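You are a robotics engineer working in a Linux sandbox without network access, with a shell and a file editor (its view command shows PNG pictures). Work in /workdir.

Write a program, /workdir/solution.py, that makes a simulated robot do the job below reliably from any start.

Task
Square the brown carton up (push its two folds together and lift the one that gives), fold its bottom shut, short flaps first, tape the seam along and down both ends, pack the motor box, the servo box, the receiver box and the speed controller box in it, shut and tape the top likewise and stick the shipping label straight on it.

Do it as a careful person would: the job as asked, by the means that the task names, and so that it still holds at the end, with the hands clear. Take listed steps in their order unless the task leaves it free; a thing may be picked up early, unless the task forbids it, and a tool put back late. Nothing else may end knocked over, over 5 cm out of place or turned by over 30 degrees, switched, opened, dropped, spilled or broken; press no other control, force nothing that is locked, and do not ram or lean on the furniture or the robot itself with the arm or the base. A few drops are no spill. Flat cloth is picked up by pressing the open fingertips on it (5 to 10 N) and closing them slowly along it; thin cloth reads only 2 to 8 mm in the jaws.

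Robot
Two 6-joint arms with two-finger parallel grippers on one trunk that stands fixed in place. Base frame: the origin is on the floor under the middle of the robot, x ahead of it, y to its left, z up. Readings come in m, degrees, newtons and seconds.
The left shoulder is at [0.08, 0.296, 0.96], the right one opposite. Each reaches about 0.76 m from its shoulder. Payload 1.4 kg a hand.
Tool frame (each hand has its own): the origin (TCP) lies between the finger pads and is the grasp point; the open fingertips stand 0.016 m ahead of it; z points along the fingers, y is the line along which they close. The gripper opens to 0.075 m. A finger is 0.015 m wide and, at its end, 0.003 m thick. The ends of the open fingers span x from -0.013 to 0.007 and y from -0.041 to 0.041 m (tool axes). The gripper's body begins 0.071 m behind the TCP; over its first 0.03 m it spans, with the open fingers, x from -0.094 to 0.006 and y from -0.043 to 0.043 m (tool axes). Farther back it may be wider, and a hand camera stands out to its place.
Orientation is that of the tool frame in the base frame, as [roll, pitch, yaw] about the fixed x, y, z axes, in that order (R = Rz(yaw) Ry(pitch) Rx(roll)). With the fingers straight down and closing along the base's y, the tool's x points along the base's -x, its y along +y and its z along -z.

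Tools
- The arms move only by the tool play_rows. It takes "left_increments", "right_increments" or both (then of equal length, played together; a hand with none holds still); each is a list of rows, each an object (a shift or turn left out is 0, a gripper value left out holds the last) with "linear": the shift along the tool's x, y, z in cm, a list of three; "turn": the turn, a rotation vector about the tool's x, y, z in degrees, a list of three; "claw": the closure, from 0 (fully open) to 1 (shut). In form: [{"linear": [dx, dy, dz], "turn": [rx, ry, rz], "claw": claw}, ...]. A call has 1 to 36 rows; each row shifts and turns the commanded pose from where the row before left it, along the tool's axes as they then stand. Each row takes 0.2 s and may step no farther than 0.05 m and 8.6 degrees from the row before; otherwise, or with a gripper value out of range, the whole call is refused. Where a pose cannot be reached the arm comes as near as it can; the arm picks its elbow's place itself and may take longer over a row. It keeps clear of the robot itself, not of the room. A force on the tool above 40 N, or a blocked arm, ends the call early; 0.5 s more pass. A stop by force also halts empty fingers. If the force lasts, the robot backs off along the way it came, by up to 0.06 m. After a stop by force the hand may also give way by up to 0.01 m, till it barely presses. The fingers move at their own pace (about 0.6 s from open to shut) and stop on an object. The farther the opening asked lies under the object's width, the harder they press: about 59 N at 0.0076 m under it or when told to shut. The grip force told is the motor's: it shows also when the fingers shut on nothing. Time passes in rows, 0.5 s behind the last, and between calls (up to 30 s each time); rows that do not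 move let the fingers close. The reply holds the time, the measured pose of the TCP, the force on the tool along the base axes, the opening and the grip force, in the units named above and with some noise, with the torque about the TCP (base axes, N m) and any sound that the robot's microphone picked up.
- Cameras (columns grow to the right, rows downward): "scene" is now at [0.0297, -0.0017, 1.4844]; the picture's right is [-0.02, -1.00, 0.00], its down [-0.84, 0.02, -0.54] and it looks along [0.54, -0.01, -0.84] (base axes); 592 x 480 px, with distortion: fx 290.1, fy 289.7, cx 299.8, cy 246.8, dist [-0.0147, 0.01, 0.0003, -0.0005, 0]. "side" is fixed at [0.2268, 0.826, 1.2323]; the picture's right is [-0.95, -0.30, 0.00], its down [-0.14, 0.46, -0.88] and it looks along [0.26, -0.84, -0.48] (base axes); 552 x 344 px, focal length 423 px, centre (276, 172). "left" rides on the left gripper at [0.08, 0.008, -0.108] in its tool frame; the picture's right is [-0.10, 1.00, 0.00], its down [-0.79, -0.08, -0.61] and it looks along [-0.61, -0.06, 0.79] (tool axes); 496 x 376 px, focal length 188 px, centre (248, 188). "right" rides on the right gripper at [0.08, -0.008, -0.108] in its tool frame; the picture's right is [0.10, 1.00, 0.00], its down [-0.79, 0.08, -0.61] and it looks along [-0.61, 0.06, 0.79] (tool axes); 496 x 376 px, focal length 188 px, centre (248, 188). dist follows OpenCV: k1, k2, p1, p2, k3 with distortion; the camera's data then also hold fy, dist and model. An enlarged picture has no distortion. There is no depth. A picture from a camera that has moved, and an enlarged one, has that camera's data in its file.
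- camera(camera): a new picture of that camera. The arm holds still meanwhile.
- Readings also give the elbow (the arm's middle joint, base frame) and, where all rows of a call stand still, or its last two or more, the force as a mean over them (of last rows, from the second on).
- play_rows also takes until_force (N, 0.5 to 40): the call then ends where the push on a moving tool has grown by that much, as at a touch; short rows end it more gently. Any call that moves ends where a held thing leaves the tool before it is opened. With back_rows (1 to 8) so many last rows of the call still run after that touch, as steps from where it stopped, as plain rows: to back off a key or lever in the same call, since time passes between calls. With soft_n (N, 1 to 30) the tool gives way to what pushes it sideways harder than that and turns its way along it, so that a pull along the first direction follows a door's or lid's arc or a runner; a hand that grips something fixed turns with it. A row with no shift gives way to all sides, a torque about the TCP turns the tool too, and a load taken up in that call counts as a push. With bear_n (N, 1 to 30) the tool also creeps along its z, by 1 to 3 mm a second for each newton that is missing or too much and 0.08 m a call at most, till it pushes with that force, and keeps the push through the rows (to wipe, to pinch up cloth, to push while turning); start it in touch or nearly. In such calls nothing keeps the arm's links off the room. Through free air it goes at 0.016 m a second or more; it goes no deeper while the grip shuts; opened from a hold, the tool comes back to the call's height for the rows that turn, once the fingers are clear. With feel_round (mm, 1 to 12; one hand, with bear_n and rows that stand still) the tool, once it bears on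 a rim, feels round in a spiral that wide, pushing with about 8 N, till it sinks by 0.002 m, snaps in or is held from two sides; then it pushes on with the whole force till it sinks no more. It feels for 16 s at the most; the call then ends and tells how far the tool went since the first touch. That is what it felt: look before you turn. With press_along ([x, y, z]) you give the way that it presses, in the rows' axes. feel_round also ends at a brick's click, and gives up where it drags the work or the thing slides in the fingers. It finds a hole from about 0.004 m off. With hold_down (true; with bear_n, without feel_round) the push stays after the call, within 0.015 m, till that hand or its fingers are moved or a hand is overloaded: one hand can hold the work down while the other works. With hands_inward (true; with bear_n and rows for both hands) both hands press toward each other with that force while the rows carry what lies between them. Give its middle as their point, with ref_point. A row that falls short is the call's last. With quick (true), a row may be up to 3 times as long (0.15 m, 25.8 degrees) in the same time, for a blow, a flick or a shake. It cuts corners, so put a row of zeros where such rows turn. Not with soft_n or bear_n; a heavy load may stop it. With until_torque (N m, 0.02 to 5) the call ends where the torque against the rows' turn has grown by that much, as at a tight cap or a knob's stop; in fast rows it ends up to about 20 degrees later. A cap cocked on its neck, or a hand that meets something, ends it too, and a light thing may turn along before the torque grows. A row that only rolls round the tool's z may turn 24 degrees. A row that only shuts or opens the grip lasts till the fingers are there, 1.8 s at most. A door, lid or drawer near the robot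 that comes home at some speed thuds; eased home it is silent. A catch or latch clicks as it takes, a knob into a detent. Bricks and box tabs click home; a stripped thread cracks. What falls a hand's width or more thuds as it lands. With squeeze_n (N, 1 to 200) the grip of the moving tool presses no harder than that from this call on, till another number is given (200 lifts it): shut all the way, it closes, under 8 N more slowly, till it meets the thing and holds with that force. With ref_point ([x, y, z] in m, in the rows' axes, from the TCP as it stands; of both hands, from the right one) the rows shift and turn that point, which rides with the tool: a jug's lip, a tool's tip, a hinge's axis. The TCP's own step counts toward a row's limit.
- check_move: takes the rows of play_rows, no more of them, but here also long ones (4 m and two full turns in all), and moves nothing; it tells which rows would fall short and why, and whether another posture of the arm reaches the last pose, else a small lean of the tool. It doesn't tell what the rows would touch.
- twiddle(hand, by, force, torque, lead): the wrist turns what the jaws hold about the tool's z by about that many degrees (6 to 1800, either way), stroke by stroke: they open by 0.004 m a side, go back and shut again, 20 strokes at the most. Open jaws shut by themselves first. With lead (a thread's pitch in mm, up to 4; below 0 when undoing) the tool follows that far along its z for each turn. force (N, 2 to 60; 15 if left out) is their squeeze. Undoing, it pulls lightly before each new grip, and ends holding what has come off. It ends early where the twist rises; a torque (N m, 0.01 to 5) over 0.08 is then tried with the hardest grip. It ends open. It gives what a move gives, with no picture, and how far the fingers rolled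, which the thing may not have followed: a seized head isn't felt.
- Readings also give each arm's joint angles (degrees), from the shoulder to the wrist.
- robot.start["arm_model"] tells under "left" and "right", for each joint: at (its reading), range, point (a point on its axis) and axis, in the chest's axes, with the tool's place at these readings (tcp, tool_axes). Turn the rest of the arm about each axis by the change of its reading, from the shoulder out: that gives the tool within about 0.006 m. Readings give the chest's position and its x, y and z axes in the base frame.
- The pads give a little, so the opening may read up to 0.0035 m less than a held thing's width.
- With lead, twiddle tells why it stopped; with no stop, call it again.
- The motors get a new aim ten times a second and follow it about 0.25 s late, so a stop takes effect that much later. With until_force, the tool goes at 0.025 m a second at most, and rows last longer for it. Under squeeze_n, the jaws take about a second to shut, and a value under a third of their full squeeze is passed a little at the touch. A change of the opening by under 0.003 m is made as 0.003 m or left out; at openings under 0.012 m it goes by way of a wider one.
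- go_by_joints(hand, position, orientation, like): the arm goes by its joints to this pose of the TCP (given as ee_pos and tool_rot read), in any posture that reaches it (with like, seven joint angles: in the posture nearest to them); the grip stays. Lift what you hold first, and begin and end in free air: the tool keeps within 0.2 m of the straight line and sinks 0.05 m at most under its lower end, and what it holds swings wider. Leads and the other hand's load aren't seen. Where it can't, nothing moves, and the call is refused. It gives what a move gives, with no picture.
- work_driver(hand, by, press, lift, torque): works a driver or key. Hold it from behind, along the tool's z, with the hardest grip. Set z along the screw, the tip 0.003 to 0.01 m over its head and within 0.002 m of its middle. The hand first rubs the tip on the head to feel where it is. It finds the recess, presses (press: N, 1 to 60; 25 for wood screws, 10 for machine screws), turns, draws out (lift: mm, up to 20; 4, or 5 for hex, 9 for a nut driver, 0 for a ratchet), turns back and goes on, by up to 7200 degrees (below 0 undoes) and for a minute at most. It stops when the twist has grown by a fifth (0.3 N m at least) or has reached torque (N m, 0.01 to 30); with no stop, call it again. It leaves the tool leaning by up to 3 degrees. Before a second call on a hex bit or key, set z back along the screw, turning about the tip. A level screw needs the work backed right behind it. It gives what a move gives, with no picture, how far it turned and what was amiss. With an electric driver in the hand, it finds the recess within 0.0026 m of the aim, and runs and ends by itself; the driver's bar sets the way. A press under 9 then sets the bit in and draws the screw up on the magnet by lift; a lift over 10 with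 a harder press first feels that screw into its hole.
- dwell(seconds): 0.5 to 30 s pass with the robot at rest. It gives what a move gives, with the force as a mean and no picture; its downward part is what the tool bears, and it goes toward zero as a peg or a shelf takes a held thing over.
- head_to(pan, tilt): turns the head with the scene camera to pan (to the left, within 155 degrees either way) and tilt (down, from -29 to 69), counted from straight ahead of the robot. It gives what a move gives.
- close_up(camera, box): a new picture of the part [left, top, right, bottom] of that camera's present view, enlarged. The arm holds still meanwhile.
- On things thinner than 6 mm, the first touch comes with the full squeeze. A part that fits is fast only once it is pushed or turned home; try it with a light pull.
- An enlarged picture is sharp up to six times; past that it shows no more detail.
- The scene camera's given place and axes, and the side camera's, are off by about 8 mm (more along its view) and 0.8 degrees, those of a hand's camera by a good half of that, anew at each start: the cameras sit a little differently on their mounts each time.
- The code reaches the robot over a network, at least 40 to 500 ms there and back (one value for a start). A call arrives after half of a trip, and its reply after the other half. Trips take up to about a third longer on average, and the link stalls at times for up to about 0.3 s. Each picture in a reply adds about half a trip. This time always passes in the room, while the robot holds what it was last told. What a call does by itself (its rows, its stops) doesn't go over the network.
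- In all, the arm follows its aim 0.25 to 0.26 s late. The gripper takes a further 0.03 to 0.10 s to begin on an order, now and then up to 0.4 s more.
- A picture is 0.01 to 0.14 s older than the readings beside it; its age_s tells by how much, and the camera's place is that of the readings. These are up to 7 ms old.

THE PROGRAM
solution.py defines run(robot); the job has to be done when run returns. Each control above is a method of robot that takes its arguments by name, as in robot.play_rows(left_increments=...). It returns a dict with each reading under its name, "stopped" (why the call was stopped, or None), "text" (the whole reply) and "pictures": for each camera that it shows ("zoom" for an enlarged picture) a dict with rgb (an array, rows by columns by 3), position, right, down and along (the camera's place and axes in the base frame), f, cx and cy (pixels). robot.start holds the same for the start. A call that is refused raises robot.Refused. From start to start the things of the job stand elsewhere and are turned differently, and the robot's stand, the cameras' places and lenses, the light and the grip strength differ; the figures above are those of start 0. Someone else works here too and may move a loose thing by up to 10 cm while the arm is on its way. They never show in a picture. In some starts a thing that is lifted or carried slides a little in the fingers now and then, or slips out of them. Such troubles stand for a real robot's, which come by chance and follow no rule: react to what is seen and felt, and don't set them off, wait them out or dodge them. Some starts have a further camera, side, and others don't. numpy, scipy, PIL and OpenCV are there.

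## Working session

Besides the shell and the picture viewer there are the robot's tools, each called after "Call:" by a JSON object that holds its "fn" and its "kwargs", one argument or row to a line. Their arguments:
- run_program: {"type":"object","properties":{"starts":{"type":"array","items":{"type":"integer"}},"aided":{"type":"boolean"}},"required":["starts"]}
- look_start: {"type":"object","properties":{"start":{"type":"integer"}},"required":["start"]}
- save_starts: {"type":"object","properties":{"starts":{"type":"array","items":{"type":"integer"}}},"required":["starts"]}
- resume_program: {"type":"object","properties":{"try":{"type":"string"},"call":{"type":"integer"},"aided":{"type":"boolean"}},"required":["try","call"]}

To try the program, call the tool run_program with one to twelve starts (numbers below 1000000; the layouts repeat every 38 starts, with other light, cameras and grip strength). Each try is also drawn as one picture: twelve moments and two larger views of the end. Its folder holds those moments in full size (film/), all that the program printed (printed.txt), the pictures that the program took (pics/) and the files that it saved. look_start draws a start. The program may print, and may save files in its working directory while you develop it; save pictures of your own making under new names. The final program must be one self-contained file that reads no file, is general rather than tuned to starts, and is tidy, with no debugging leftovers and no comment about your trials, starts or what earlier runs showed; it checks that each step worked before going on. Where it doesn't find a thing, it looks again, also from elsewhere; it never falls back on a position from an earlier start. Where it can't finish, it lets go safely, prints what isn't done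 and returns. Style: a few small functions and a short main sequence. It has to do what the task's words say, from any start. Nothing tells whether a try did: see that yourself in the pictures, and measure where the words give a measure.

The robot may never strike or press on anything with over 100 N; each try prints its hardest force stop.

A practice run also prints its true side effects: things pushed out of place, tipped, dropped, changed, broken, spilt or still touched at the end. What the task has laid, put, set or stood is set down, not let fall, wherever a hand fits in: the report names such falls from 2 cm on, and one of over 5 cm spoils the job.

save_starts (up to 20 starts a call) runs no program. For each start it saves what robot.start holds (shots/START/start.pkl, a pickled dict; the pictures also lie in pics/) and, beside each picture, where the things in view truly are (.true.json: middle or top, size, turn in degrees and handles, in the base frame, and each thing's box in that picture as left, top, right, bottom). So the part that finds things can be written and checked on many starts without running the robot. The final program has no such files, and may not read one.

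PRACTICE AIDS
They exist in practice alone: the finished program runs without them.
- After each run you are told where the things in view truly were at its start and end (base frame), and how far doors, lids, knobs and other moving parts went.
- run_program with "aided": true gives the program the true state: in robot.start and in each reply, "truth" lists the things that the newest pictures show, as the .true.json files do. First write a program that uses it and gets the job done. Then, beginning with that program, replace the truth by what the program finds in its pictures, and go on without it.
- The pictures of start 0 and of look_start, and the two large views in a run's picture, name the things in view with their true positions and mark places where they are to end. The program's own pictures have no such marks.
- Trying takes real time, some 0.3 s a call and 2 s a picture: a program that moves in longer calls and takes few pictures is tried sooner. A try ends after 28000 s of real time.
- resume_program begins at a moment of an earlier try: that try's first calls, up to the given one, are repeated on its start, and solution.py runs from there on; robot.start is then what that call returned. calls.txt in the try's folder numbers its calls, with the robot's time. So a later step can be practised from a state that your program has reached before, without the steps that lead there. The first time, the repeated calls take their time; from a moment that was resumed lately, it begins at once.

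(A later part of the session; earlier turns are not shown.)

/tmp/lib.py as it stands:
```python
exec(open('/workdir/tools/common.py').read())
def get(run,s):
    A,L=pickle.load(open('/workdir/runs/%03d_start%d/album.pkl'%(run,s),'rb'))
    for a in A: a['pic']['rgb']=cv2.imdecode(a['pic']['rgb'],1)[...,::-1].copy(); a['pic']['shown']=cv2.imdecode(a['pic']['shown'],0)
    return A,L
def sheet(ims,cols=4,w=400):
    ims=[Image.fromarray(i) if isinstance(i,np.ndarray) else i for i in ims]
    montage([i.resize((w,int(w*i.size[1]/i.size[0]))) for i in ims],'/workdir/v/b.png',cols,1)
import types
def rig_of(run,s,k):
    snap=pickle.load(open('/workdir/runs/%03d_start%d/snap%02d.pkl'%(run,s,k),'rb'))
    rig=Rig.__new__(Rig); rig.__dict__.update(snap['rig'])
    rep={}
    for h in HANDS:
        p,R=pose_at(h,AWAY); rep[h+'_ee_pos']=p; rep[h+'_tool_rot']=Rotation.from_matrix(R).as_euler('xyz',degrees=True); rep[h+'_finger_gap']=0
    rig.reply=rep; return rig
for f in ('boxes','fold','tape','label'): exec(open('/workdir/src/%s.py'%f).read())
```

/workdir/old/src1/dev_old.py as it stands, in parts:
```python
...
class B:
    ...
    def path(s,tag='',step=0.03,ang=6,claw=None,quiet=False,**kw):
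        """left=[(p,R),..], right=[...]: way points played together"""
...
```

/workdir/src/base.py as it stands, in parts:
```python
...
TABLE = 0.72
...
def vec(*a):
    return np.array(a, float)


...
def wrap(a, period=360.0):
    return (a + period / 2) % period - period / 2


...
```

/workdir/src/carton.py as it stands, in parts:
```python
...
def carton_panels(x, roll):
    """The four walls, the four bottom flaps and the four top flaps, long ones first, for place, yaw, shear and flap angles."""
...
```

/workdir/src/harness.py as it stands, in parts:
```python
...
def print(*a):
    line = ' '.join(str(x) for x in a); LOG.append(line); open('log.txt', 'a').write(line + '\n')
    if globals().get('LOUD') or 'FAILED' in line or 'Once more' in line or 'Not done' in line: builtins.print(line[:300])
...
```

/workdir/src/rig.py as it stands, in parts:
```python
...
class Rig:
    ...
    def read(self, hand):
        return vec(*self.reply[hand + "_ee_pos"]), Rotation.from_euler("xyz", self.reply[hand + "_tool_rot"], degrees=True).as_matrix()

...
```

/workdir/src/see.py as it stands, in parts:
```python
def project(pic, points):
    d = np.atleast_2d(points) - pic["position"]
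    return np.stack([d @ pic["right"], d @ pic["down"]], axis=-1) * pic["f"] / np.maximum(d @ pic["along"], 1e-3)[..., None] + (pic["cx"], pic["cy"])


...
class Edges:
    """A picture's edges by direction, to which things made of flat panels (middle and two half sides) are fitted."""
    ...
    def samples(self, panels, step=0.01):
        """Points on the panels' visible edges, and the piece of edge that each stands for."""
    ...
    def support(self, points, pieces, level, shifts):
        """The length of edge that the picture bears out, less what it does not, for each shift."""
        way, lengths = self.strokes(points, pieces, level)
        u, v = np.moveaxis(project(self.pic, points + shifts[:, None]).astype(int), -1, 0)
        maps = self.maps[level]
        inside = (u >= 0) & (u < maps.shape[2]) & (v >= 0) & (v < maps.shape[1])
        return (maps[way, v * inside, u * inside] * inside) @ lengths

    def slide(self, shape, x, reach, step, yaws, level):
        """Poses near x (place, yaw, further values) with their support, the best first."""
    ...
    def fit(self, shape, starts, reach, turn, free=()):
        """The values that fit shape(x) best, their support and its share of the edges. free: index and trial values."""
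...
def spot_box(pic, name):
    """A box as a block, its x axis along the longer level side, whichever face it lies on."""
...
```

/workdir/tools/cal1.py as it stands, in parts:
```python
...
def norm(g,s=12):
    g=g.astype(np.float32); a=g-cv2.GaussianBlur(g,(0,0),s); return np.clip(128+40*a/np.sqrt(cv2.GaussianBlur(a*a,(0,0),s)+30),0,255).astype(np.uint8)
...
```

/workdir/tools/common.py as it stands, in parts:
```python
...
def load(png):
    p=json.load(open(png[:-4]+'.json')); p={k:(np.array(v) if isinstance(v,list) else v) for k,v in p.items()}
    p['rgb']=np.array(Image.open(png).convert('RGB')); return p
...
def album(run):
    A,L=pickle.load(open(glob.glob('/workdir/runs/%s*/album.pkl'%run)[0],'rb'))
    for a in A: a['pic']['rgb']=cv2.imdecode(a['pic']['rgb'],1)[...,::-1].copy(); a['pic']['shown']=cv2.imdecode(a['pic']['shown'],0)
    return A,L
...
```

```bash
cd /workdir; cat src/base.py | sed -n 1,70p; cat src/harness.py; cat > /tmp/v50.py <<'E'
import os; exec(open('/tmp/lib.py').read())
A,L=get(133,50)
for a in A[:60]: print(a['call'],a['tag'],a['camera'],a['pic']['rgb'].shape, a.get('line','')[:140] if a.get('line') else '')
E
python3 /tmp/v50.py | tail -40
```

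```text
import copy
import functools
import itertools

import numpy as np
import cv2
from scipy.optimize import least_squares, minimize
from scipy.spatial import cKDTree
from scipy.spatial.distance import cdist
from scipy.spatial.transform import Rotation, Slerp

TABLE = 0.72
HANDS = ("left", "right")
OTHER = {"left": "right", "right": "left"}
SIDE = {"left": 1.0, "right": -1.0}
X, Y, Z = np.eye(3)
DOWN = np.diag([-1.0, 1.0, -1.0])
CUBE = np.array([(i, j, k) for i in (-1, 1) for j in (-1, 1) for k in (-1, 1)], float)
# name: half sizes, and colours as hue, its spread, least saturation and least brightness (orange turns yellow in glare)
BOXES = {"motor box": ((0.028, 0.026, 0.019), (221, 22, 0.3, 0.1)),
         "servo box": ((0.0375, 0.0225, 0.015), (358, 13, 0.45, 0.1)),
         "receiver box": ((0.040, 0.024, 0.012), (280, 35, 0.25, 0.1)),
         "speed controller box": ((0.045, 0.025, 0.014), (21, 10, 0.64, 0.46), (30, 9, 0.62, 0.97), (36, 9, 0.54, 0.99))}
# where each box goes in the carton (across and along), and how far from its middle it is held
SLOTS = {"speed controller box": (-0.031, 0.052, -0.016), "servo box": (0.031, 0.06, -0.017),
         "receiver box": (-0.031, -0.049, 0.027), "motor box": (0.031, -0.021, 0.011)}
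LABEL = np.array([0.057, 0.038, 0.0])
FEEDER_TOP = 0.795
# the height of the upper long flaps' hinges, bottom up (roll 90) and upright (270)
HINGE = {90: 0.897, 270: 0.823}
# the contrast under which an edge counts less, and what an edge costs that the picture does not show
FAINT, UNSEEN = 0.02, 0.06
# the tape gun, in axes at its roller: x from the handle to the roller, y toward the roll
HUB_PLACE = np.array([-0.105, 0.061, 0.0])
GUN_BLOCKS = np.array([((-0.105, 0.061, 0), (0.062, 0.062, 0.03)), ((-0.225, 0.033, 0), (0.062, 0.0105, 0.016)), ((-0.02, 0.02, 0), (0.04, 0.045, 0.03))])
GUN_BALLS = np.array([(0, 0, z, 0.014) for z in (-0.015, 0, 0.015)] + [(-0.04, 0.02, 0, 0.029)] + [(x, 0.033, 0, 0.02) for x in (-0.18, -0.22, -0.25, -0.28)]
                     + [(-0.105 + 0.035 * np.cos(t), 0.061 + 0.035 * np.sin(t), 0, 0.029) for t in np.arange(0, 6.2, 0.785)])
OPEN = 0.075
# the squeeze for the card boxes, which a full one would crush
GENTLE, FULL = 15, 200
TIP = np.array([0.0005, 0.0, 0.0155])
FINGER = np.array([(x, y, z) for xs, thick, z in (((-0.0048, 0.0058), 0.0021, 0.015), ((-0.0267, 0.006), 0.0066, -0.01))
                   for x in xs for y in (0.0004, 0.0004 + thick)])
STIFFNESS = np.array([350.0, 400, 350, 14, 14, 12])
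FLEX = np.array([0, -0.055, -0.008, -0.5, 0, 0])
JOINT_LOW = np.array([-148.0, -88, 22, -88, 2, -118])
JOINT_HIGH = np.array([173.0, 118, 175, 88, 178, 118])
CAMERA_DOUBT = np.array([0.6, 0.6, 0.6, 6, 6, 6])
ARM_DOUBT = np.array([0.7, 0.7, 0.7, 2.5, 2.5, 2.5, 8, 8, 8])
# a usual working posture, and how far the tool then lies from its reading, in millimetres
USUAL, USUAL_SHIFT = np.array([14.0, 43, 92, 45, 90, 14]), np.array([2.0, 0, -1])
# postures: out of the head camera's way, and those in which the fingertips stand out against the table
AWAY = np.array([-85.0, 0, 95, 80, 90, 0])
SHOWN = [(2, 44, 91, 38, 39, 53), (15, 57, 70, 75, 54, 14), (35, 34, 65, 72, 68, 1), (2, 47, 91, 54, 17, 7),
         (14, -13, 145, -6, 33, -61), (4, 6, 139, -16, 31, 41), (-1, 14, 149, -34, 23, 55), (14, 45, 71, 64, 83, 89),
         (79, 44, 83, 16, 168, -41), (75, 65, 62, 9, 157, -47), (59, 58, 109, -67, 143, -106), (71, 21, 139, -8, 163, -81)]


class Trouble(Exception):
    """A step could not be done."""


def sind(degrees):
    return np.sin(np.radians(degrees))


def cosd(degrees):
    return np.cos(np.radians(degrees))




# ---------------- development only ----------------
import pickle, glob, traceback, time, os
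STEPS = [step for steps in JOB.values() for step in steps]
np.set_printoptions(precision=4, suppress=True, linewidth=200, legacy='1.25')
class H: calls = 0; album = []; truth = {}; fresh = {}; tag = ''; logs = {}; verbose = False; staged = 0; moves = []
import builtins
LOG = []
def print(*a):
    line = ' '.join(str(x) for x in a); LOG.append(line); open('log.txt', 'a').write(line + '\n')
    if globals().get('LOUD') or 'FAILED' in line or 'Once more' in line or 'Not done' in line: builtins.print(line[:300])
class Spy:
    def __init__(s, robot): s.robot, s.start, s.Refused = robot, robot.start, robot.Refused
    def __getattr__(s, name):
        def call(**kw):
            H.calls += 1
            r = getattr(s.robot, name)(**kw)
            if r.get('pictures'):
                H.fresh = {t['name']: t for t in r.get('truth') or []}; H.truth.update(H.fresh)
            elif 'clock' in r:
                H.clock = r['clock']
                extra = [l[:130] for l in r['text'].split('\n') if l and not l.startswith(('left_', 'right_', 'chest', 'head', 'clock', 'left joints', 'right joints', 'stops so far', 'hardest press'))]
                if extra: print('   #%d' % H.calls, H.tag, *extra)
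            return r
        return call
def say(*a): print('   #%d' % H.calls, *[np.round(x, 4) if isinstance(x, (float, np.ndarray)) else x for x in a])
_picture = Rig.picture
def picture(rig, camera, place=None, half=None):
    pic = _picture(rig, camera, place, half)
    H.album.append(dict(tag=H.tag, call=H.calls, camera=camera, truth=H.fresh, pic=dict(pic, rgb=cv2.imencode('.jpg', pic['rgb'][..., ::-1], [1, 97])[1], shown=cv2.imencode('.png', pic['shown'])[1])))
    return pic
Rig.picture = picture
def spy_on(name, report):
    f = globals()[name]
    def g(*a, **k):
        r = f(*a, **k); report(r, *a, **k); return r
    globals()[name] = g
def r_note(r, rig, name, found):
    t = H.truth.get({'tape gun': 'red tape gun', 'label': 'shipping label'}.get(name, name))
    p = found[0] - (found[1] @ vec(0.1415, -0.0505, 0) if name == 'tape gun' else 0)
    if H.verbose or t and np.linalg.norm(p - t['centre']) > 0.005 and H.tag != 'get_ready':
        say('note', name, p, t and (1000 * (p - t['centre'])).round(), t and round(wrap(heading(found[1][:, 0]) - t['yaw'] - 90 * (name == 'label'), 180)))
spy_on('note', r_note)
spy_on('adjust', lambda r, rig, s, t: H.logs.update(sightings=[(h, q, dict(p, rgb=None, shown=None), g, u) for h, q, p, g, u in s], touches=t, error=rig.error, mount=rig.mount))
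def true_carton(shear):
    T = {n[13:]: t for n, t in H.fresh.items() if n.startswith('brown carton')}
    if '' not in T: return None
    th = ([T[k]['now'] for k in ('left wall', 'right wall') if k in T] + [180 - T[k]['now'] for k in ('back wall',) if k in T] + [np.nan])[0]
    return T[''], th, [T.get('%s %s flap' % (w, e), {}).get('now', np.nan) for e in ('bottom', 'top') for w in ('front', 'back', 'right', 'left')]
def ints(v): return ' '.join('?' if np.isnan(a) else '%d' % round(a) for a in v)
def r_fit(r, rig, edges, reach, turn, free=(), rolls=None):
    share, x, roll = r
    if reach == 0.01: return
    t = true_carton(x[3]); H.album[-1].update(expect=rig.carton.copy(), roll=rig.roll, fit=x, true=t, args=(reach, turn, free, rolls))
    if not H.verbose and H.tag in ('lay_straight',) and share > 0.08: return
    if reach == 0.11 and share > 0.025 and np.linalg.norm(x[:2] - rig.carton[:2]) < 0.008 and not H.verbose: return
    err = t and carton_panels(x, roll)[0, 0] - t[0]['centre']
    say('carton' if reach != 0.11 else 'stays?', 'r%d' % roll, ints(x[:4] * (1000, 1000, 1, 1)), '|', ints(x[[k for k, _ in free if k > 3]]), 's%.2f' % share,
        *(['err', ints(np.r_[1000 * err, wrap(x[2] - t[0]['yaw'], 180), x[3] - t[1]])] + (['flaps', ints(t[2])] if np.isfinite(t[2]).any() else []) if t else []))
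_move = Rig.move
def move(rig, ways, **k):
    if H.staged and len(ways) == 2 and H.calls < globals().get('UNTIL', 9999) or H.staged == 2:
        for i in range(max(map(len, ways.values()))):
            ok = _move(rig, {h: [w[min(i, len(w) - 1)]] for h, w in ways.items()}, **k)
            say(i, *[x for h in ways for x in (h[0], ints(1000 * rig.tip(h) - (0, 0, 720)), 'F', ints(rig.force(h)))])
            if not ok: break
    else: ok = _move(rig, ways, **k)
    H.moves.append((H.calls, H.tag, {h: (ways[h][-1], rig.pose(h), rig.force(h), rig.gap(h)) for h in ways}))
    return ok
Rig.move = move
spy_on('fit_carton', r_fit)
def snapshot(rig, k):
    pickle.dump(dict(step=k, calls=H.calls, rig={a: b for a, b in rig.__dict__.items() if a not in ('robot', 'reply', 'view')}, view=dict(rig.view, rgb=np.zeros(rig.view['rgb'].shape, bool)), truth=H.truth), open('snap%02d.pkl' % k, 'wb'))
def run(robot):
    spy = Spy(robot); first = 0
    if 'RESUME' in globals() and robot.start.get('clock', 9) > 5:
        if 'left_ee_pos' not in robot.start: robot.start.update(spy.dwell(seconds=0.5))
        snap = pickle.load(open(glob.glob('/workdir/runs/%03d_start%d/snap%02d.pkl' % RESUME)[0], 'rb'))
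        rig = Rig(spy); rig.__dict__.update(snap['rig']); rig.view = snap['view']; first = snap['step']; H.calls += snap['calls']; H.truth = snap['truth']
        rig.things['bench'] = side_bench(*rig.edges[:2])
    else: rig = Rig(spy)
    try:
        for k, step in list(enumerate(STEPS))[first:globals().get('LAST', 99)]:
            H.tag = step.__name__; t0 = time.process_time(); step(rig); snapshot(rig, k + 1)
            print('== %d %s done: call %d, clock %d, cpu %d' % (k + 1, H.tag, H.calls, H.clock, time.process_time() - t0))
    except Exception:
        print('FAILED in', H.tag, 'call', H.calls, ' | '.join(l.strip() for l in traceback.format_exc().split('\n')[-12:] if 'line' in l or 'Trouble' in l or 'Error' in l or 'Refused' in l).replace('File "/workdir/solution.py", ', ''))
    pickle.dump((H.album, dict(H.logs, moves=H.moves)), open('album.pkl', 'wb'))
def r_handle(r, pic, gun):
    t = H.truth.get('red tape gun'); G = t and rot(Z, t['yaw'])
    say('handle', r and ints(1000 * (r[0] - gun[0] + (r[1] - gun[1]) @ GUN_BLOCKS[1][0])), r and t and ('err', ints(1000 * (r[0] + r[1] @ GUN_BLOCKS[1][0] - t['centre'] - G @ (GUN_BLOCKS[1][0] + (0.1415, -0.0505, 0))) @ G), round(wrap(heading(r[1][:, 0]) - t['yaw']), 1)))
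spy_on('spot_handle', r_handle)
def r_roll(r, rig, shift, *legs):
    if H.verbose or globals().get('ROLLS'):
        (p, R), (top, s, n) = rig.pose('left'), stance(rig, HINGE[rig.roll] + 0.002); q = p + R @ in_hand(np.zeros(3)) - top; G = R @ gun_grip((np.zeros(3), LEVEL))[1].T
        say('roller', legs[-1][-1], 'at', ints(1000 * vec(q @ s, q @ n, q[2])), 'al', round(np.degrees(np.arctan2(-G[:, 0] @ s, -G[2, 0]))), 'shift', ints(1000 * shift), 'gap', round(1000 * rig.gap('left')))
_roll = roll_tape
def roll_tape(rig, shift, *legs):
    for leg in legs: _roll(rig, shift, leg); r_roll(None, rig, shift, leg)
def restore(rig, call, x=None, gun=False):
    A, L = pickle.load(open('/workdir/runs/%03d_start%d/album.pkl' % RESUME[:2], 'rb'))
    if x: expect(rig, vec(*x[:2]) / 1000, x[2])
    if gun: rig.weight['left'] = 4.0, in_hand(vec(-0.125, 0.04, 0)); rig.load['left'] = gun_balls(); rig.things.pop('tape gun', None); rig.taken['left'] = gun_grip(rig.rest)
    for c, tag, m in L['moves']:
        for h in m:
            if c <= call: rig.sent[h] = rig.order(h, m[h][0]) if h == 'right' or c > call - 25 else rig.sent[h]
def peek(rig):
    rig.picture("scene", stance(rig, HINGE[rig.roll])[0], 0.2); t = true_carton(90); top, s, n = stance(rig)
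    if t: say('peek', ints(1000 * (vec(*t[0]['centre']) - carton_panels(rig.carton, rig.roll)[0, 0]) @ np.column_stack([s, n])), 'yaw', wrap(t[0]['yaw'] - rig.carton[2], 180).round(), 'flaps', ints(t[2]))


spy_on('spot_slide', lambda r, pic, name, block: (r is None or abs(r) > 0.005) and say('slide', name, r, name in H.fresh and ints(1000 * (vec(*H.fresh[name]['centre']) - block[0]) @ block[1])))
_bare = bare_spots
def bare_spots(rig, pic, line):
    r = _bare(rig, pic, line); H.album[-1]['line'] = line
    if r and r < 12: say('bare', r, 'of', len(line))
    return r
def r_picture(r, rig, camera, *a):
    t = H.fresh.get('red tape gun')
    if t and rig.weight['left'][0]:
        p, R = rig.pose('left'); say('gun in hand', ints(1000 * (vec(*t['centre']) - p) @ R))
_picture2 = Rig.picture
def picture2(rig, *a):
    r = _picture2(rig, *a); r_picture(r, rig, *a); return r
Rig.picture = picture2
def r_labelled(r, rig):
    t = H.fresh.get('shipping label'); top, s, n = stance(rig)
    if r is not None and t: say('label at', round(r, 1), ints(1000 * (vec(*t['centre']) - top) @ np.column_stack([s, n])), t['centre'][2], 'turn', round(wrap(t['yaw'] - H.fresh['brown carton']['yaw'], 90), 1))
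spy_on('label_skew', r_labelled)
43 get_ready scene (483, 592, 3) 
45 get_ready scene (483, 592, 3) 
47 get_ready scene (483, 592, 3) 
49 get_ready scene (483, 592, 3) 
51 get_ready scene (483, 592, 3) 
53 get_ready scene (483, 592, 3) 
55 get_ready scene (483, 592, 3) 
57 get_ready scene (483, 592, 3) 
59 get_ready scene (483, 592, 3) 
62 get_ready scene (483, 592, 3) 
63 get_ready scene (483, 592, 3) 
64 get_ready scene (483, 592, 3) 
65 get_ready scene (483, 592, 3) 
122 get_ready scene (483, 592, 3) 
123 get_ready scene (483, 592, 3) 
124 get_ready scene (483, 592, 3) 
125 get_ready scene (483, 592, 3) 
126 clear_table scene (483, 592, 3) 
127 clear_table scene (483, 592, 3) 
128 clear_table scene (483, 592, 3) 
129 clear_table scene (483, 592, 3) 
130 clear_table scene (483, 592, 3) 
131 clear_table scene (483, 592, 3) 
132 clear_table scene (483, 592, 3) 
133 clear_table scene (483, 592, 3) 
135 clear_table right (376, 496, 3) 
136 clear_table right (376, 496, 3) 
142 clear_table right (376, 496, 3) 
149 clear_table scene (483, 592, 3) 
150 clear_table scene (483, 592, 3) 
151 clear_table scene (483, 592, 3) 
152 clear_table scene (483, 592, 3) 
153 clear_table scene (483, 592, 3) 
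154 clear_table scene (483, 592, 3) 
155 clear_table scene (483, 592, 3) 
156 clear_table scene (483, 592, 3) 
158 clear_table right (376, 496, 3) 
159 clear_table right (376, 496, 3) 
167 clear_table scene (483, 592, 3) 
168 clear_table scene (483, 592, 3) 
```

```bash
cd /workdir; cat > /tmp/v50.py <<'E'
import os; exec(open('/tmp/lib.py').read())
A,L=get(133,50)
rig=rig_of(133,50,1)
print(rig.carton, rig.edges)
def draw(a,x=None,roll=0):
    im=a['pic']['rgb'].copy()
    if x is not None:
        for m,u,v in carton_panels(x,roll):
            c=project(a['pic'],np.array([m-u-v,m+u-v,m+u+v,m-u+v]))
            cv2.polylines(im,[np.int32(c)],True,(0,255,0),1)
    return im
sel=[a for a in A if a['call'] in (63,123,125)]+[a for a in A if 'fit' in a][:3]
for a in sel: print(a['call'],a.get('fit'),a['truth'].get('brown carton'))
sheet([draw(a,a.get('fit',rig.carton)) for a in sel],3,560)
E
python3 /tmp/v50.py
```

```text
[  0.4705   0.056  269.9433   2.       0.       0.       0.       0.       0.       0.       0.       0.    ] (0.30000000000000016, -0.37999999999999967, 0.8080000000000014)
63 None {'name': 'brown carton', 'centre': [0.475, 0.285, 0.722], 'size': [0.21, 0.101, 0.004], 'yaw': -90.0, 'tilt': 0, 'foot_top_z': [0.72, 0.723]}
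123 None {'name': 'brown carton', 'centre': [0.475, 0.285, 0.722], 'size': [0.21, 0.101, 0.004], 'yaw': -90.0, 'tilt': 0, 'foot_top_z': [0.72, 0.723]}
125 None {'name': 'brown carton', 'centre': [0.475, 0.285, 0.722], 'size': [0.21, 0.101, 0.004], 'yaw': -90.0, 'tilt': 0, 'foot_top_z': [0.72, 0.723]}
241 [  0.4697   0.056  269.8964   2.       0.       0.       0.       0.       0.       0.       0.       0.    ] {'name': 'brown carton', 'centre': [0.475, 0.285, 0.722], 'size': [0.21, 0.101, 0.004], 'yaw': -90.0, 'tilt': 0, 'foot_top_z': [0.72, 0.723]}
244 [  0.4697   0.056  269.8602   2.       0.       0.       0.       0.       0.       0.       0.       0.    ] {'name': 'brown carton', 'centre': [0.475, 0.285, 0.722], 'size': [0.21, 0.101, 0.004], 'yaw': -90.0, 'tilt': 0, 'foot_top_z': [0.72, 0.723]}
248 [  0.4807   0.0775 191.8203   2.       0.       0.       0.       0.       0.       0.       0.       0.    ] {'name': 'brown carton', 'centre': [0.462, 0.29, 0.722], 'size': [0.21, 0.101, 0.004], 'yaw': -79.0, 'tilt': 0, 'foot_top_z': [0.72, 0.723]}
```

View /workdir/v/b.png

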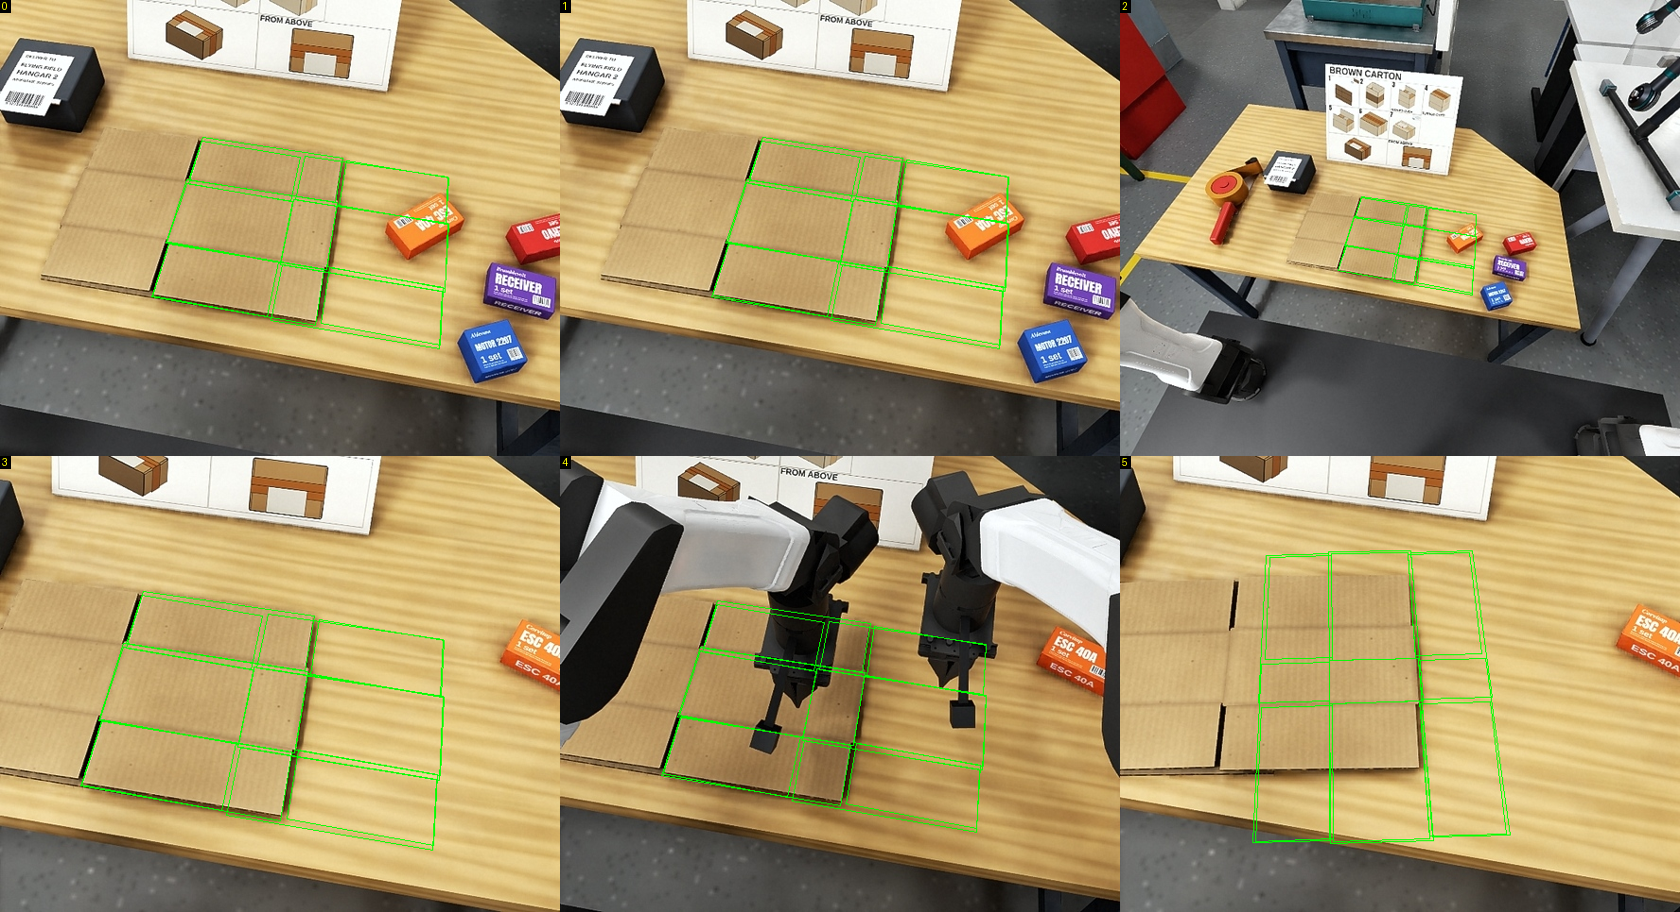

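```bash
cd /workdir; cat > /tmp/flat.py <<'E'
import os; exec(open('/tmp/lib.py').read())
import glob,re
out=[]
seen=set()
for d in sorted(glob.glob('/workdir/runs/*_start*'))[::-1]:
    m=re.search(r'(\d+)_start(\d+)',d); run,s=int(m[1]),int(m[2])
    if run<100 or s in seen or not os.path.exists(d+'/album.pkl') or not os.path.exists(d+'/snap01.pkl'): continue
    A,L=pickle.load(open(d+'/album.pkl','rb'))
    G=[a for a in A if a['tag']=='get_ready' and a['camera']=='scene']
    if len(G)<8: continue
    seen.add(s)
    # the last three table views
    idx=[i for i,a in enumerate(G) if a['pic']['f']<400]
    for a in G[-8:]:
        a['pic']['rgb']=cv2.imdecode(a['pic']['rgb'],1)[...,::-1].copy(); a['pic']['shown']=cv2.imdecode(a['pic']['shown'],0)
    views=[a for a in G[-8:] if np.linalg.norm(project(a['pic'],vec(0.47,0.1,TABLE))[0]-(296,241))<40 and a['pic']['f']>450]
    if not views: print('none',d); continue
    a=views[-1]
    out.append((run,s,a['pic'],a['truth'].get('brown carton')))
pickle.dump(out,open('/workdir/v/flat.pkl','wb')); print(len(out),[s for _,s,_,_ in out])
E
python3 /tmp/flat.py
cat > /tmp/flat2.py <<'E'
import os; exec(open('/tmp/lib.py').read())
import time
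for run,s,pic,t in pickle.load(open('/workdir/v/flat.pkl','rb')):
    mid=vec(0.47,0.1,TABLE); E=Edges(pic,mid); sh=lambda x:carton_panels(x,0)
    x0=np.r_[0,0,t['yaw'],2,np.zeros(8)]; x0[:2]=(vec(*t['centre'])-sh(x0)[0,0])[:2]
    xt,st,sht=E.fit(sh,[x0],0.01,2)
    t0=time.time();x,sc,shr=E.fit(sh,[np.r_[mid[:2],90,2,np.zeros(8)]],0.17,180);t0=time.time()-t0
    c=E.slide(sh,x0,0.01,0.005,[0],0)[0][0]
    al=E.slide(sh,np.r_[mid[:2],90,2,np.zeros(8)],0.17,0.005,np.arange(-180,180,1.8),0)
    f=[(a,b) for a,b in al if np.linalg.norm(b[:2]-xt[:2])>0.03 or abs(wrap(b[2]-xt[2],180))>10][0]
    xf,sf,shf=E.fit(sh,[f[1]],0.01,2)
    print(s,xt[:3].round(3),'true %.3f (%.2f) coarse %.3f | false coarse %.3f fine %.3f (%.2f)'%(st,sht,c,f[0],sf,shf),'fit',x[:3].round(3),'%.1fs'%t0,'BAD' if np.linalg.norm(x[:2]-xt[:2])>0.01 else '')
E
timeout 500 python3 /tmp/flat2.py
```

```text
41 [75, 74, 70, 69, 57, 55, 50, 43, 41, 39, 33, 27, 35, 34, 31, 30, 29, 28, 26, 25, 24, 23, 8, 4, 22, 21, 20, 18, 17, 16, 9, 15, 13, 12, 11, 10, 7, 6, 2, 14, 0]
75 [  0.297   0.152 -55.065] true 0.036 (0.01) coarse 0.093 | false coarse 0.549 fine 0.336 (0.14) fit [  0.38    0.031 123.655] 11.1s BAD
74 [  0.401   0.185 -72.339] true -0.003 (-0.00) coarse 0.021 | false coarse 0.516 fine 0.335 (0.14) fit [  0.44    0.056 106.284] 8.5s BAD
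70 [  0.524   0.209 -88.545] true 0.031 (0.01) coarse 0.063 | false coarse 0.464 fine 0.376 (0.16) fit [ 0.526  0.062 89.619] 9.5s BAD
69 [  0.513   0.347 -70.242] true 0.061 (0.03) coarse 0.148 | false coarse 0.539 fine 0.332 (0.14) fit [  0.56    0.208 107.282] 8.6s BAD
57 [  0.472   0.215 -88.545] true 0.039 (0.02) coarse 0.069 | false coarse 0.467 fine 0.317 (0.13) fit [ 0.471  0.059 89.862] 8.7s BAD
55 [  0.459   0.076 -80.173] true 0.050 (0.02) coarse 0.136 | false coarse 0.636 fine 0.437 (0.18) fit [ 0.486 -0.065 99.594] 9.0s BAD
50 [  0.471   0.361 -88.156] true 0.056 (0.02) coarse 0.065 | false coarse 0.438 fine 0.307 (0.13) fit [ 0.475  0.206 90.178] 9.1s BAD
43 [  0.37    0.254 -89.47 ] true 0.029 (0.01) coarse 0.089 | false coarse 0.506 fine 0.365 (0.15) fit [ 0.372  0.108 90.13 ] 9.8s BAD
41 [  0.389   0.204 -90.593] true -0.003 (-0.00) coarse 0.025 | false coarse 0.504 fine 0.321 (0.13) fit [ 0.387  0.051 88.013] 12.6s BAD
39 [  0.45    0.15  -59.157] true 0.031 (0.01) coarse 0.059 | false coarse 0.444 fine 0.284 (0.12) fit [  0.516   0.029 119.495] 11.9s BAD
33 [  0.521   0.291 -87.986] true 0.025 (0.01) coarse 0.059 | false coarse 0.460 fine 0.225 (0.10) fit [ 0.524  0.157 89.935] 10.8s BAD
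27 [   0.524    0.275 -103.795] true 0.012 (0.01) coarse 0.058 | false coarse 0.434 fine 0.291 (0.13) fit [ 0.486  0.127 74.486] 10.3s BAD
35 [  0.472   0.321 -89.664] true 0.026 (0.01) coarse 0.074 | false coarse 0.475 fine 0.309 (0.13) fit [ 0.475  0.161 89.862] 11.0s BAD
34 [  0.334   0.32  -67.556] true 0.036 (0.01) coarse 0.081 | false coarse 0.477 fine 0.364 (0.15) fit [  0.384   0.187 108.352] 9.7s BAD
31 [  0.519   0.331 -70.441] true 0.073 (0.03) coarse 0.125 | false coarse 0.541 fine 0.298 (0.13) fit [  0.559   0.208 107.865] 9.9s BAD
30 [   0.516    0.21  -106.113] true 0.039 (0.02) coarse 0.102 | false coarse 0.505 fine 0.275 (0.12) fit [ 0.477  0.076 72.905] 9.6s BAD
29 [  0.472   0.305 -88.18 ] true 0.034 (0.01) coarse 0.074 | false coarse 0.455 fine 0.330 (0.14) fit [ 0.474  0.158 90.057] 10.7s BADTraceback (most recent call last):
  File "/tmp/flat2.py", line 5, in <module>
    x0=np.r_[0,0,t['yaw'],2,np.zeros(8)]; x0[:2]=(vec(*t['centre'])-sh(x0)[0,0])[:2]
                 ~^^^^^^^
TypeError: 'NoneType' object is not subscriptable
```

```bash
cd /workdir; cat > /tmp/flat2.py <<'E'
import os,sys; exec(open('/tmp/lib.py').read())
import time
for run,s,pic,t in pickle.load(open('/workdir/v/flat.pkl','rb'))[int(sys.argv[1])::2]:
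    if t is None: continue
    mid=vec(0.47,0.1,TABLE); E=Edges(pic,mid); sh=lambda x:carton_panels(x,0)
    x0=np.r_[0,0,t['yaw']+180,2,np.zeros(8)]; x0[:2]=(vec(*t['centre'])-sh(x0)[0,0])[:2]
    xt,st,sht=E.fit(sh,[x0],0.01,2)
    c=E.slide(sh,x0,0.01,0.005,[0],0)[0][0]
    res=[]
    line=np.arange(-0.2,0.201,0.005); shifts=np.stack(np.meshgrid(line,line,0),axis=-1).reshape(-1,3)
    for lo,hi in ((20,160),(160,380)):
        best=[]
        for yaw in np.arange(lo,hi,1.8):
            x=np.r_[mid[:2],yaw,2,np.zeros(8)]
            sc=E.support(*E.samples(sh(x),0.02),0,shifts)
            sc[(np.linalg.norm(shifts[:,:2]+mid[:2]-xt[:2],axis=1)<0.03)]=-1 if abs(wrap(yaw-xt[2],180))<10 else sc[(np.linalg.norm(shifts[:,:2]+mid[:2]-xt[:2],axis=1)<0.03)]
            best.append((sc.max(),np.r_[mid[:2]+shifts[sc.argmax(),:2],x[2:]]))
        f=max(best,key=lambda b:b[0]); xf,sf,shf=E.fit(sh,[f[1]],0.005,1)
        res.append('false %s coarse %.3f share %.2f'%((xf[:3]-xt[:3]).round(2),f[0],shf))
    print(s,xt[:3].round(3),'true coarse %.3f share %.2f |'%(c,sht),' | '.join(res),flush=True)
E
(timeout 500 python3 /tmp/flat2.py 0 > /tmp/f0.out &  timeout 500 python3 /tmp/flat2.py 1 > /tmp/f1.out; wait); cat /tmp/f0.out /tmp/f1.out
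```

```text
75 [  0.379   0.031 123.549] true coarse 0.519 share 0.14 | false [ 0.02 -0.03  0.29] coarse 0.270 share 0.06 | false [  0.08  -0.12 180.54] coarse 0.302 share 0.08
70 [ 0.526  0.063 89.484] true coarse 0.460 share 0.16 | false [0.   0.03 0.23] coarse 0.221 share 0.06 | false [ -0.    -0.15 180.36] coarse 0.283 share 0.09
57 [ 0.472  0.059 90.165] true coarse 0.469 share 0.13 | false [-0.   -0.03 -0.36] coarse 0.197 share 0.05 | false [  0.    -0.15 179.69] coarse 0.267 share 0.07
50 [ 0.475  0.206 90.214] true coarse 0.444 share 0.13 | false [ 0.   -0.03  0.01] coarse 0.229 share 0.06 | false [  0.    -0.15 180.05] coarse 0.317 share 0.09
41 [ 0.387  0.051 87.978] true coarse 0.519 share 0.14 | false [-0.   -0.03 -0.15] coarse 0.238 share 0.06 | false [ -0.01  -0.15 181.33] coarse 0.329 share 0.11
33 [ 0.524  0.156 89.898] true coarse 0.451 share 0.11 | false [ 0.   -0.15  0.01] coarse 0.196 share 0.04 | false [  0.    -0.15 180.01] coarse 0.257 share 0.08
35 [ 0.475  0.16  89.825] true coarse 0.471 share 0.13 | false [-0.   -0.03 -0.19] coarse 0.215 share 0.05 | false [  0.    -0.15 180.26] coarse 0.303 share 0.07
31 [  0.561   0.209 107.573] true coarse 0.554 share 0.13 | false [ 0.01 -0.02  0.36] coarse 0.283 share 0.06 | false [  0.05  -0.14 180.28] coarse 0.300 share 0.07
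29 [ 0.474  0.158 90.019] true coarse 0.455 share 0.14 | false [-0.   -0.03 -0.12] coarse 0.230 share 0.05 | false [ -0.    -0.15 178.53] coarse 0.266 share 0.09
26 [ 0.476  0.06  90.798] true coarse 0.527 share 0.12 | false [-0.   -0.06 -1.21] coarse 0.238 share 0.05 | false [ -0.01  -0.15 178.12] coarse 0.289 share 0.07
8 [  0.483   0.037 105.701] true coarse 0.512 share 0.15 | false [-0.01  0.04  0.02] coarse 0.252 share 0.06 | false [ -0.02   0.06 182.13] coarse 0.229 share 0.06
20 [ 0.39   0.064 75.568] true coarse 0.429 share 0.15 | false [0.01 0.04 0.12] coarse 0.239 share 0.06 | false [ -0.04  -0.14 180.27] coarse 0.295 share 0.08
17 [  0.487  -0.062 100.409] true coarse 0.579 share 0.14 | false [ 0.   -0.03 -1.58] coarse 0.324 share 0.07 | false [ -0.01   0.05 180.15] coarse 0.308 share 0.06
9 [  0.427   0.049 110.751] true coarse 0.582 share 0.15 | false [ 0.01 -0.03  0.29] coarse 0.265 share 0.06 | false [  0.05  -0.14 180.11] coarse 0.296 share 0.09
13 [ 0.445  0.059 92.335] true coarse 0.569 share 0.14 | false [-0.08 -0.   -0.05] coarse 0.254 share 0.06 | false [  0.01  -0.15 179.15] coarse 0.300 share 0.07
11 [ 0.491  0.111 96.516] true coarse 0.441 share 0.16 | false [-0.   -0.03 -0.3 ] coarse 0.246 share 0.06 | false [ -0.01   0.06 181.18] coarse 0.221 share 0.03
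7 [ 0.521 -0.09  87.139] true coarse 0.492 share 0.15 | false [0.   0.04 0.26] coarse 0.246 share 0.08 | false [  0.     0.06 180.24] coarse 0.278 share 0.06
2 [ 0.458 -0.019 97.028] true coarse 0.567 share 0.15 | false [-0.    0.04  0.15] coarse 0.290 share 0.07 | false [ -0.01   0.06 181.91] coarse 0.261 share 0.06
0 [  0.483   0.211 175.344] true coarse 0.375 share 0.16 | false [  0.01  -0.18 -82.22] coarse 0.122 share 0.02 | false [  0.15  -0.01 180.06] coarse 0.276 share 0.09
74 [  0.44    0.056 106.248] true coarse 0.467 share 0.14 | false [-0.01  0.03  0.99] coarse 0.228 share 0.03 | false [  0.04  -0.14 180.29] coarse 0.290 share 0.08
69 [  0.56    0.207 107.374] true coarse 0.503 share 0.15 | false [ 0.01 -0.03 -0.11] coarse 0.281 share 0.07 | false [  0.04  -0.14 180.34] coarse 0.313 share 0.09
55 [ 0.486 -0.065 99.592] true coarse 0.624 share 0.18 | false [ 0.   -0.03 -0.07] coarse 0.364 share 0.09 | false [ -0.01   0.06 181.61] coarse 0.312 share 0.06
43 [ 0.375  0.108 90.263] true coarse 0.517 share 0.15 | false [ 0.    0.04 -0.02] coarse 0.261 share 0.07 | false [  0.    -0.15 179.64] coarse 0.314 share 0.09
39 [  0.518   0.031 119.717] true coarse 0.490 share 0.12 | false [ 0.01 -0.03 -0.31] coarse 0.244 share 0.05 | false [  0.07  -0.13 180.37] coarse 0.222 share 0.07
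27 [ 0.486  0.127 74.694] true coarse 0.431 share 0.12 | false [0.01 0.04 0.29] coarse 0.204 share 0.05 | false [ -0.04  -0.14 179.86] coarse 0.225 share 0.07
34 [  0.386   0.188 108.363] true coarse 0.559 share 0.15 | false [ 0.01 -0.04 -0.09] coarse 0.220 share 0.05 | false [  0.05  -0.14 180.  ] coarse 0.250 share 0.07
30 [ 0.474  0.075 72.163] true coarse 0.503 share 0.12 | false [-0.01 -0.02  0.65] coarse 0.258 share 0.04 | false [ -0.05  -0.14 179.91] coarse 0.266 share 0.06
25 [ 0.411  0.181 88.974] true coarse 0.462 share 0.12 | false [ 0.    0.03 -0.14] coarse 0.258 share 0.06 | false [ -0.    -0.15 179.43] coarse 0.251 share 0.08
23 [ 0.428  0.181 85.059] true coarse 0.517 share 0.12 | false [0.01 0.05 0.77] coarse 0.228 share 0.05 | false [ -0.01  -0.15 183.21] coarse 0.264 share 0.08
4 [ 0.45   0.076 55.95 ] true coarse 0.512 share 0.14 | false [0.03 0.04 0.22] coarse 0.249 share 0.06 | false [ -0.08  -0.12 180.25] coarse 0.268 share 0.07
21 [  0.44    0.156 104.533] true coarse 0.572 share 0.15 | false [ 0.01 -0.03 -0.5 ] coarse 0.292 share 0.07 | false [  0.04  -0.15 180.02] coarse 0.329 share 0.07
16 [ 0.425  0.208 90.773] true coarse 0.448 share 0.12 | false [ 0.   -0.03 -0.63] coarse 0.209 share 0.05 | false [  0.    -0.15 179.47] coarse 0.327 share 0.08
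15 [ 0.368  0.052 86.504] true coarse 0.580 share 0.15 | false [0.   0.04 0.01] coarse 0.250 share 0.05 | false [ -0.01  -0.15 179.95] coarse 0.254 share 0.07
12 [ 0.475  0.206 90.165] true coarse 0.448 share 0.11 | false [-0.   -0.03  0.69] coarse 0.201 share 0.04 | false [  0.    -0.15 179.95] coarse 0.276 share 0.09
6 [ 0.363  0.062 87.657] true coarse 0.490 share 0.13 | false [-0.08  0.    0.63] coarse 0.217 share 0.05 | false [ -0.    -0.15 181.23] coarse 0.268 share 0.06
14 [ 0.485  0.095 94.532] true coarse 0.493 share 0.14 | false [ 0.   -0.05 -0.34] coarse 0.269 share 0.07 | false [  0.01  -0.15 180.04] coarse 0.316 share 0.09
```

```bash
cd /workdir; cat > /tmp/v43.py <<'E'
import os; exec(open('/tmp/lib.py').read())
A,L=get(133,43)
sel=[a for a in A if 215<=a['call']<=240 and a['camera']=='scene']
for a in sel:
    print(a['call'],a['pic']['f'].__round__(), a['truth'].get('speed controller box',{}).get('centre'), spot_box(a['pic'],'speed controller box'))
sheet([a['pic']['rgb'] for a in sel[:12]],4,420)
E
python3 /tmp/v43.py; grep -n "speed\|Once" runs/133_start43/log.txt | head -30
```

```text
222 1333 [0.541, -0.344, 0.734] None
223 1244 [0.541, -0.344, 0.734] None
224 1453 [0.541, -0.344, 0.734] None
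225 1534 [0.541, -0.344, 0.734] None
226 651 [0.541, -0.344, 0.734] (array([ 0.5366, -0.3436,  0.734 ]), array([[ 0.8323,  0.5543,  0.    ],
       [-0.5543,  0.8323,  0.    ],
       [ 0.    ,  0.    ,  1.    ]]), array([0.045, 0.025, 0.014]))
227 693 [0.541, -0.344, 0.734] None
228 723 [0.541, -0.344, 0.734] None
229 816 [0.541, -0.344, 0.734] None
230 840 [0.541, -0.344, 0.734] None
231 867 [0.541, -0.344, 0.734] None
232 901 [0.541, -0.344, 0.734] None
233 1040 [0.541, -0.344, 0.734] None
234 1072 [0.541, -0.344, 0.734] None
235 1105 [0.541, -0.344, 0.734] (array([ 0.6886, -0.0083,  0.734 ]), array([[ 0.014 ,  0.9999,  0.    ],
       [-0.9999,  0.014 ,  0.    ],
       [ 0.    ,  0.    ,  1.    ]]), array([0.045, 0.025, 0.014]))
236 1135 [0.541, -0.344, 0.734] None
237 1333 [0.541, -0.344, 0.734] None
238 1244 [0.541, -0.344, 0.734] None
239 1453 [0.541, -0.344, 0.734] None
240 1602 [0.541, -0.344, 0.734] None
5:   #220 note speed controller box [ 0.539 -0.344  0.734] [ 92.  -3. -60.] -47
6:   #236 note speed controller box [0.4904 0.3528 0.734 ] [-51. 697.   0.] -55
7:   #251 note speed controller box [0.4903 0.3528 0.734 ] [-51. 697.   0.] -55
8:   #266 note speed controller box [0.4904 0.3531 0.734 ] [-51. 697.   0.] -55
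9:   #281 note speed controller box [0.4905 0.3533 0.734 ] [-50. 697.   0.] -55
10:   #296 note speed controller box [0.4903 0.3528 0.734 ] [-51. 697.   0.] -55
11:   #311 note speed controller box [0.4903 0.3527 0.734 ] [-51. 697.   0.] -55
12:   #326 note speed controller box [0.4905 0.3526 0.734 ] [-50. 697.   0.] -55
13:   #341 note speed controller box [0.4904 0.3532 0.734 ] [-51. 697.   0.] -55
14:   #356 note speed controller box [0.4903 0.3528 0.734 ] [-51. 697.   0.] -55
15:   #377 note speed controller box [ 0.553  -0.3532  0.734 ] [12. -9.  0.] -1
16:   #392 note speed controller box [0.4903 0.3528 0.734 ] [-51. 697.   0.] -55
```

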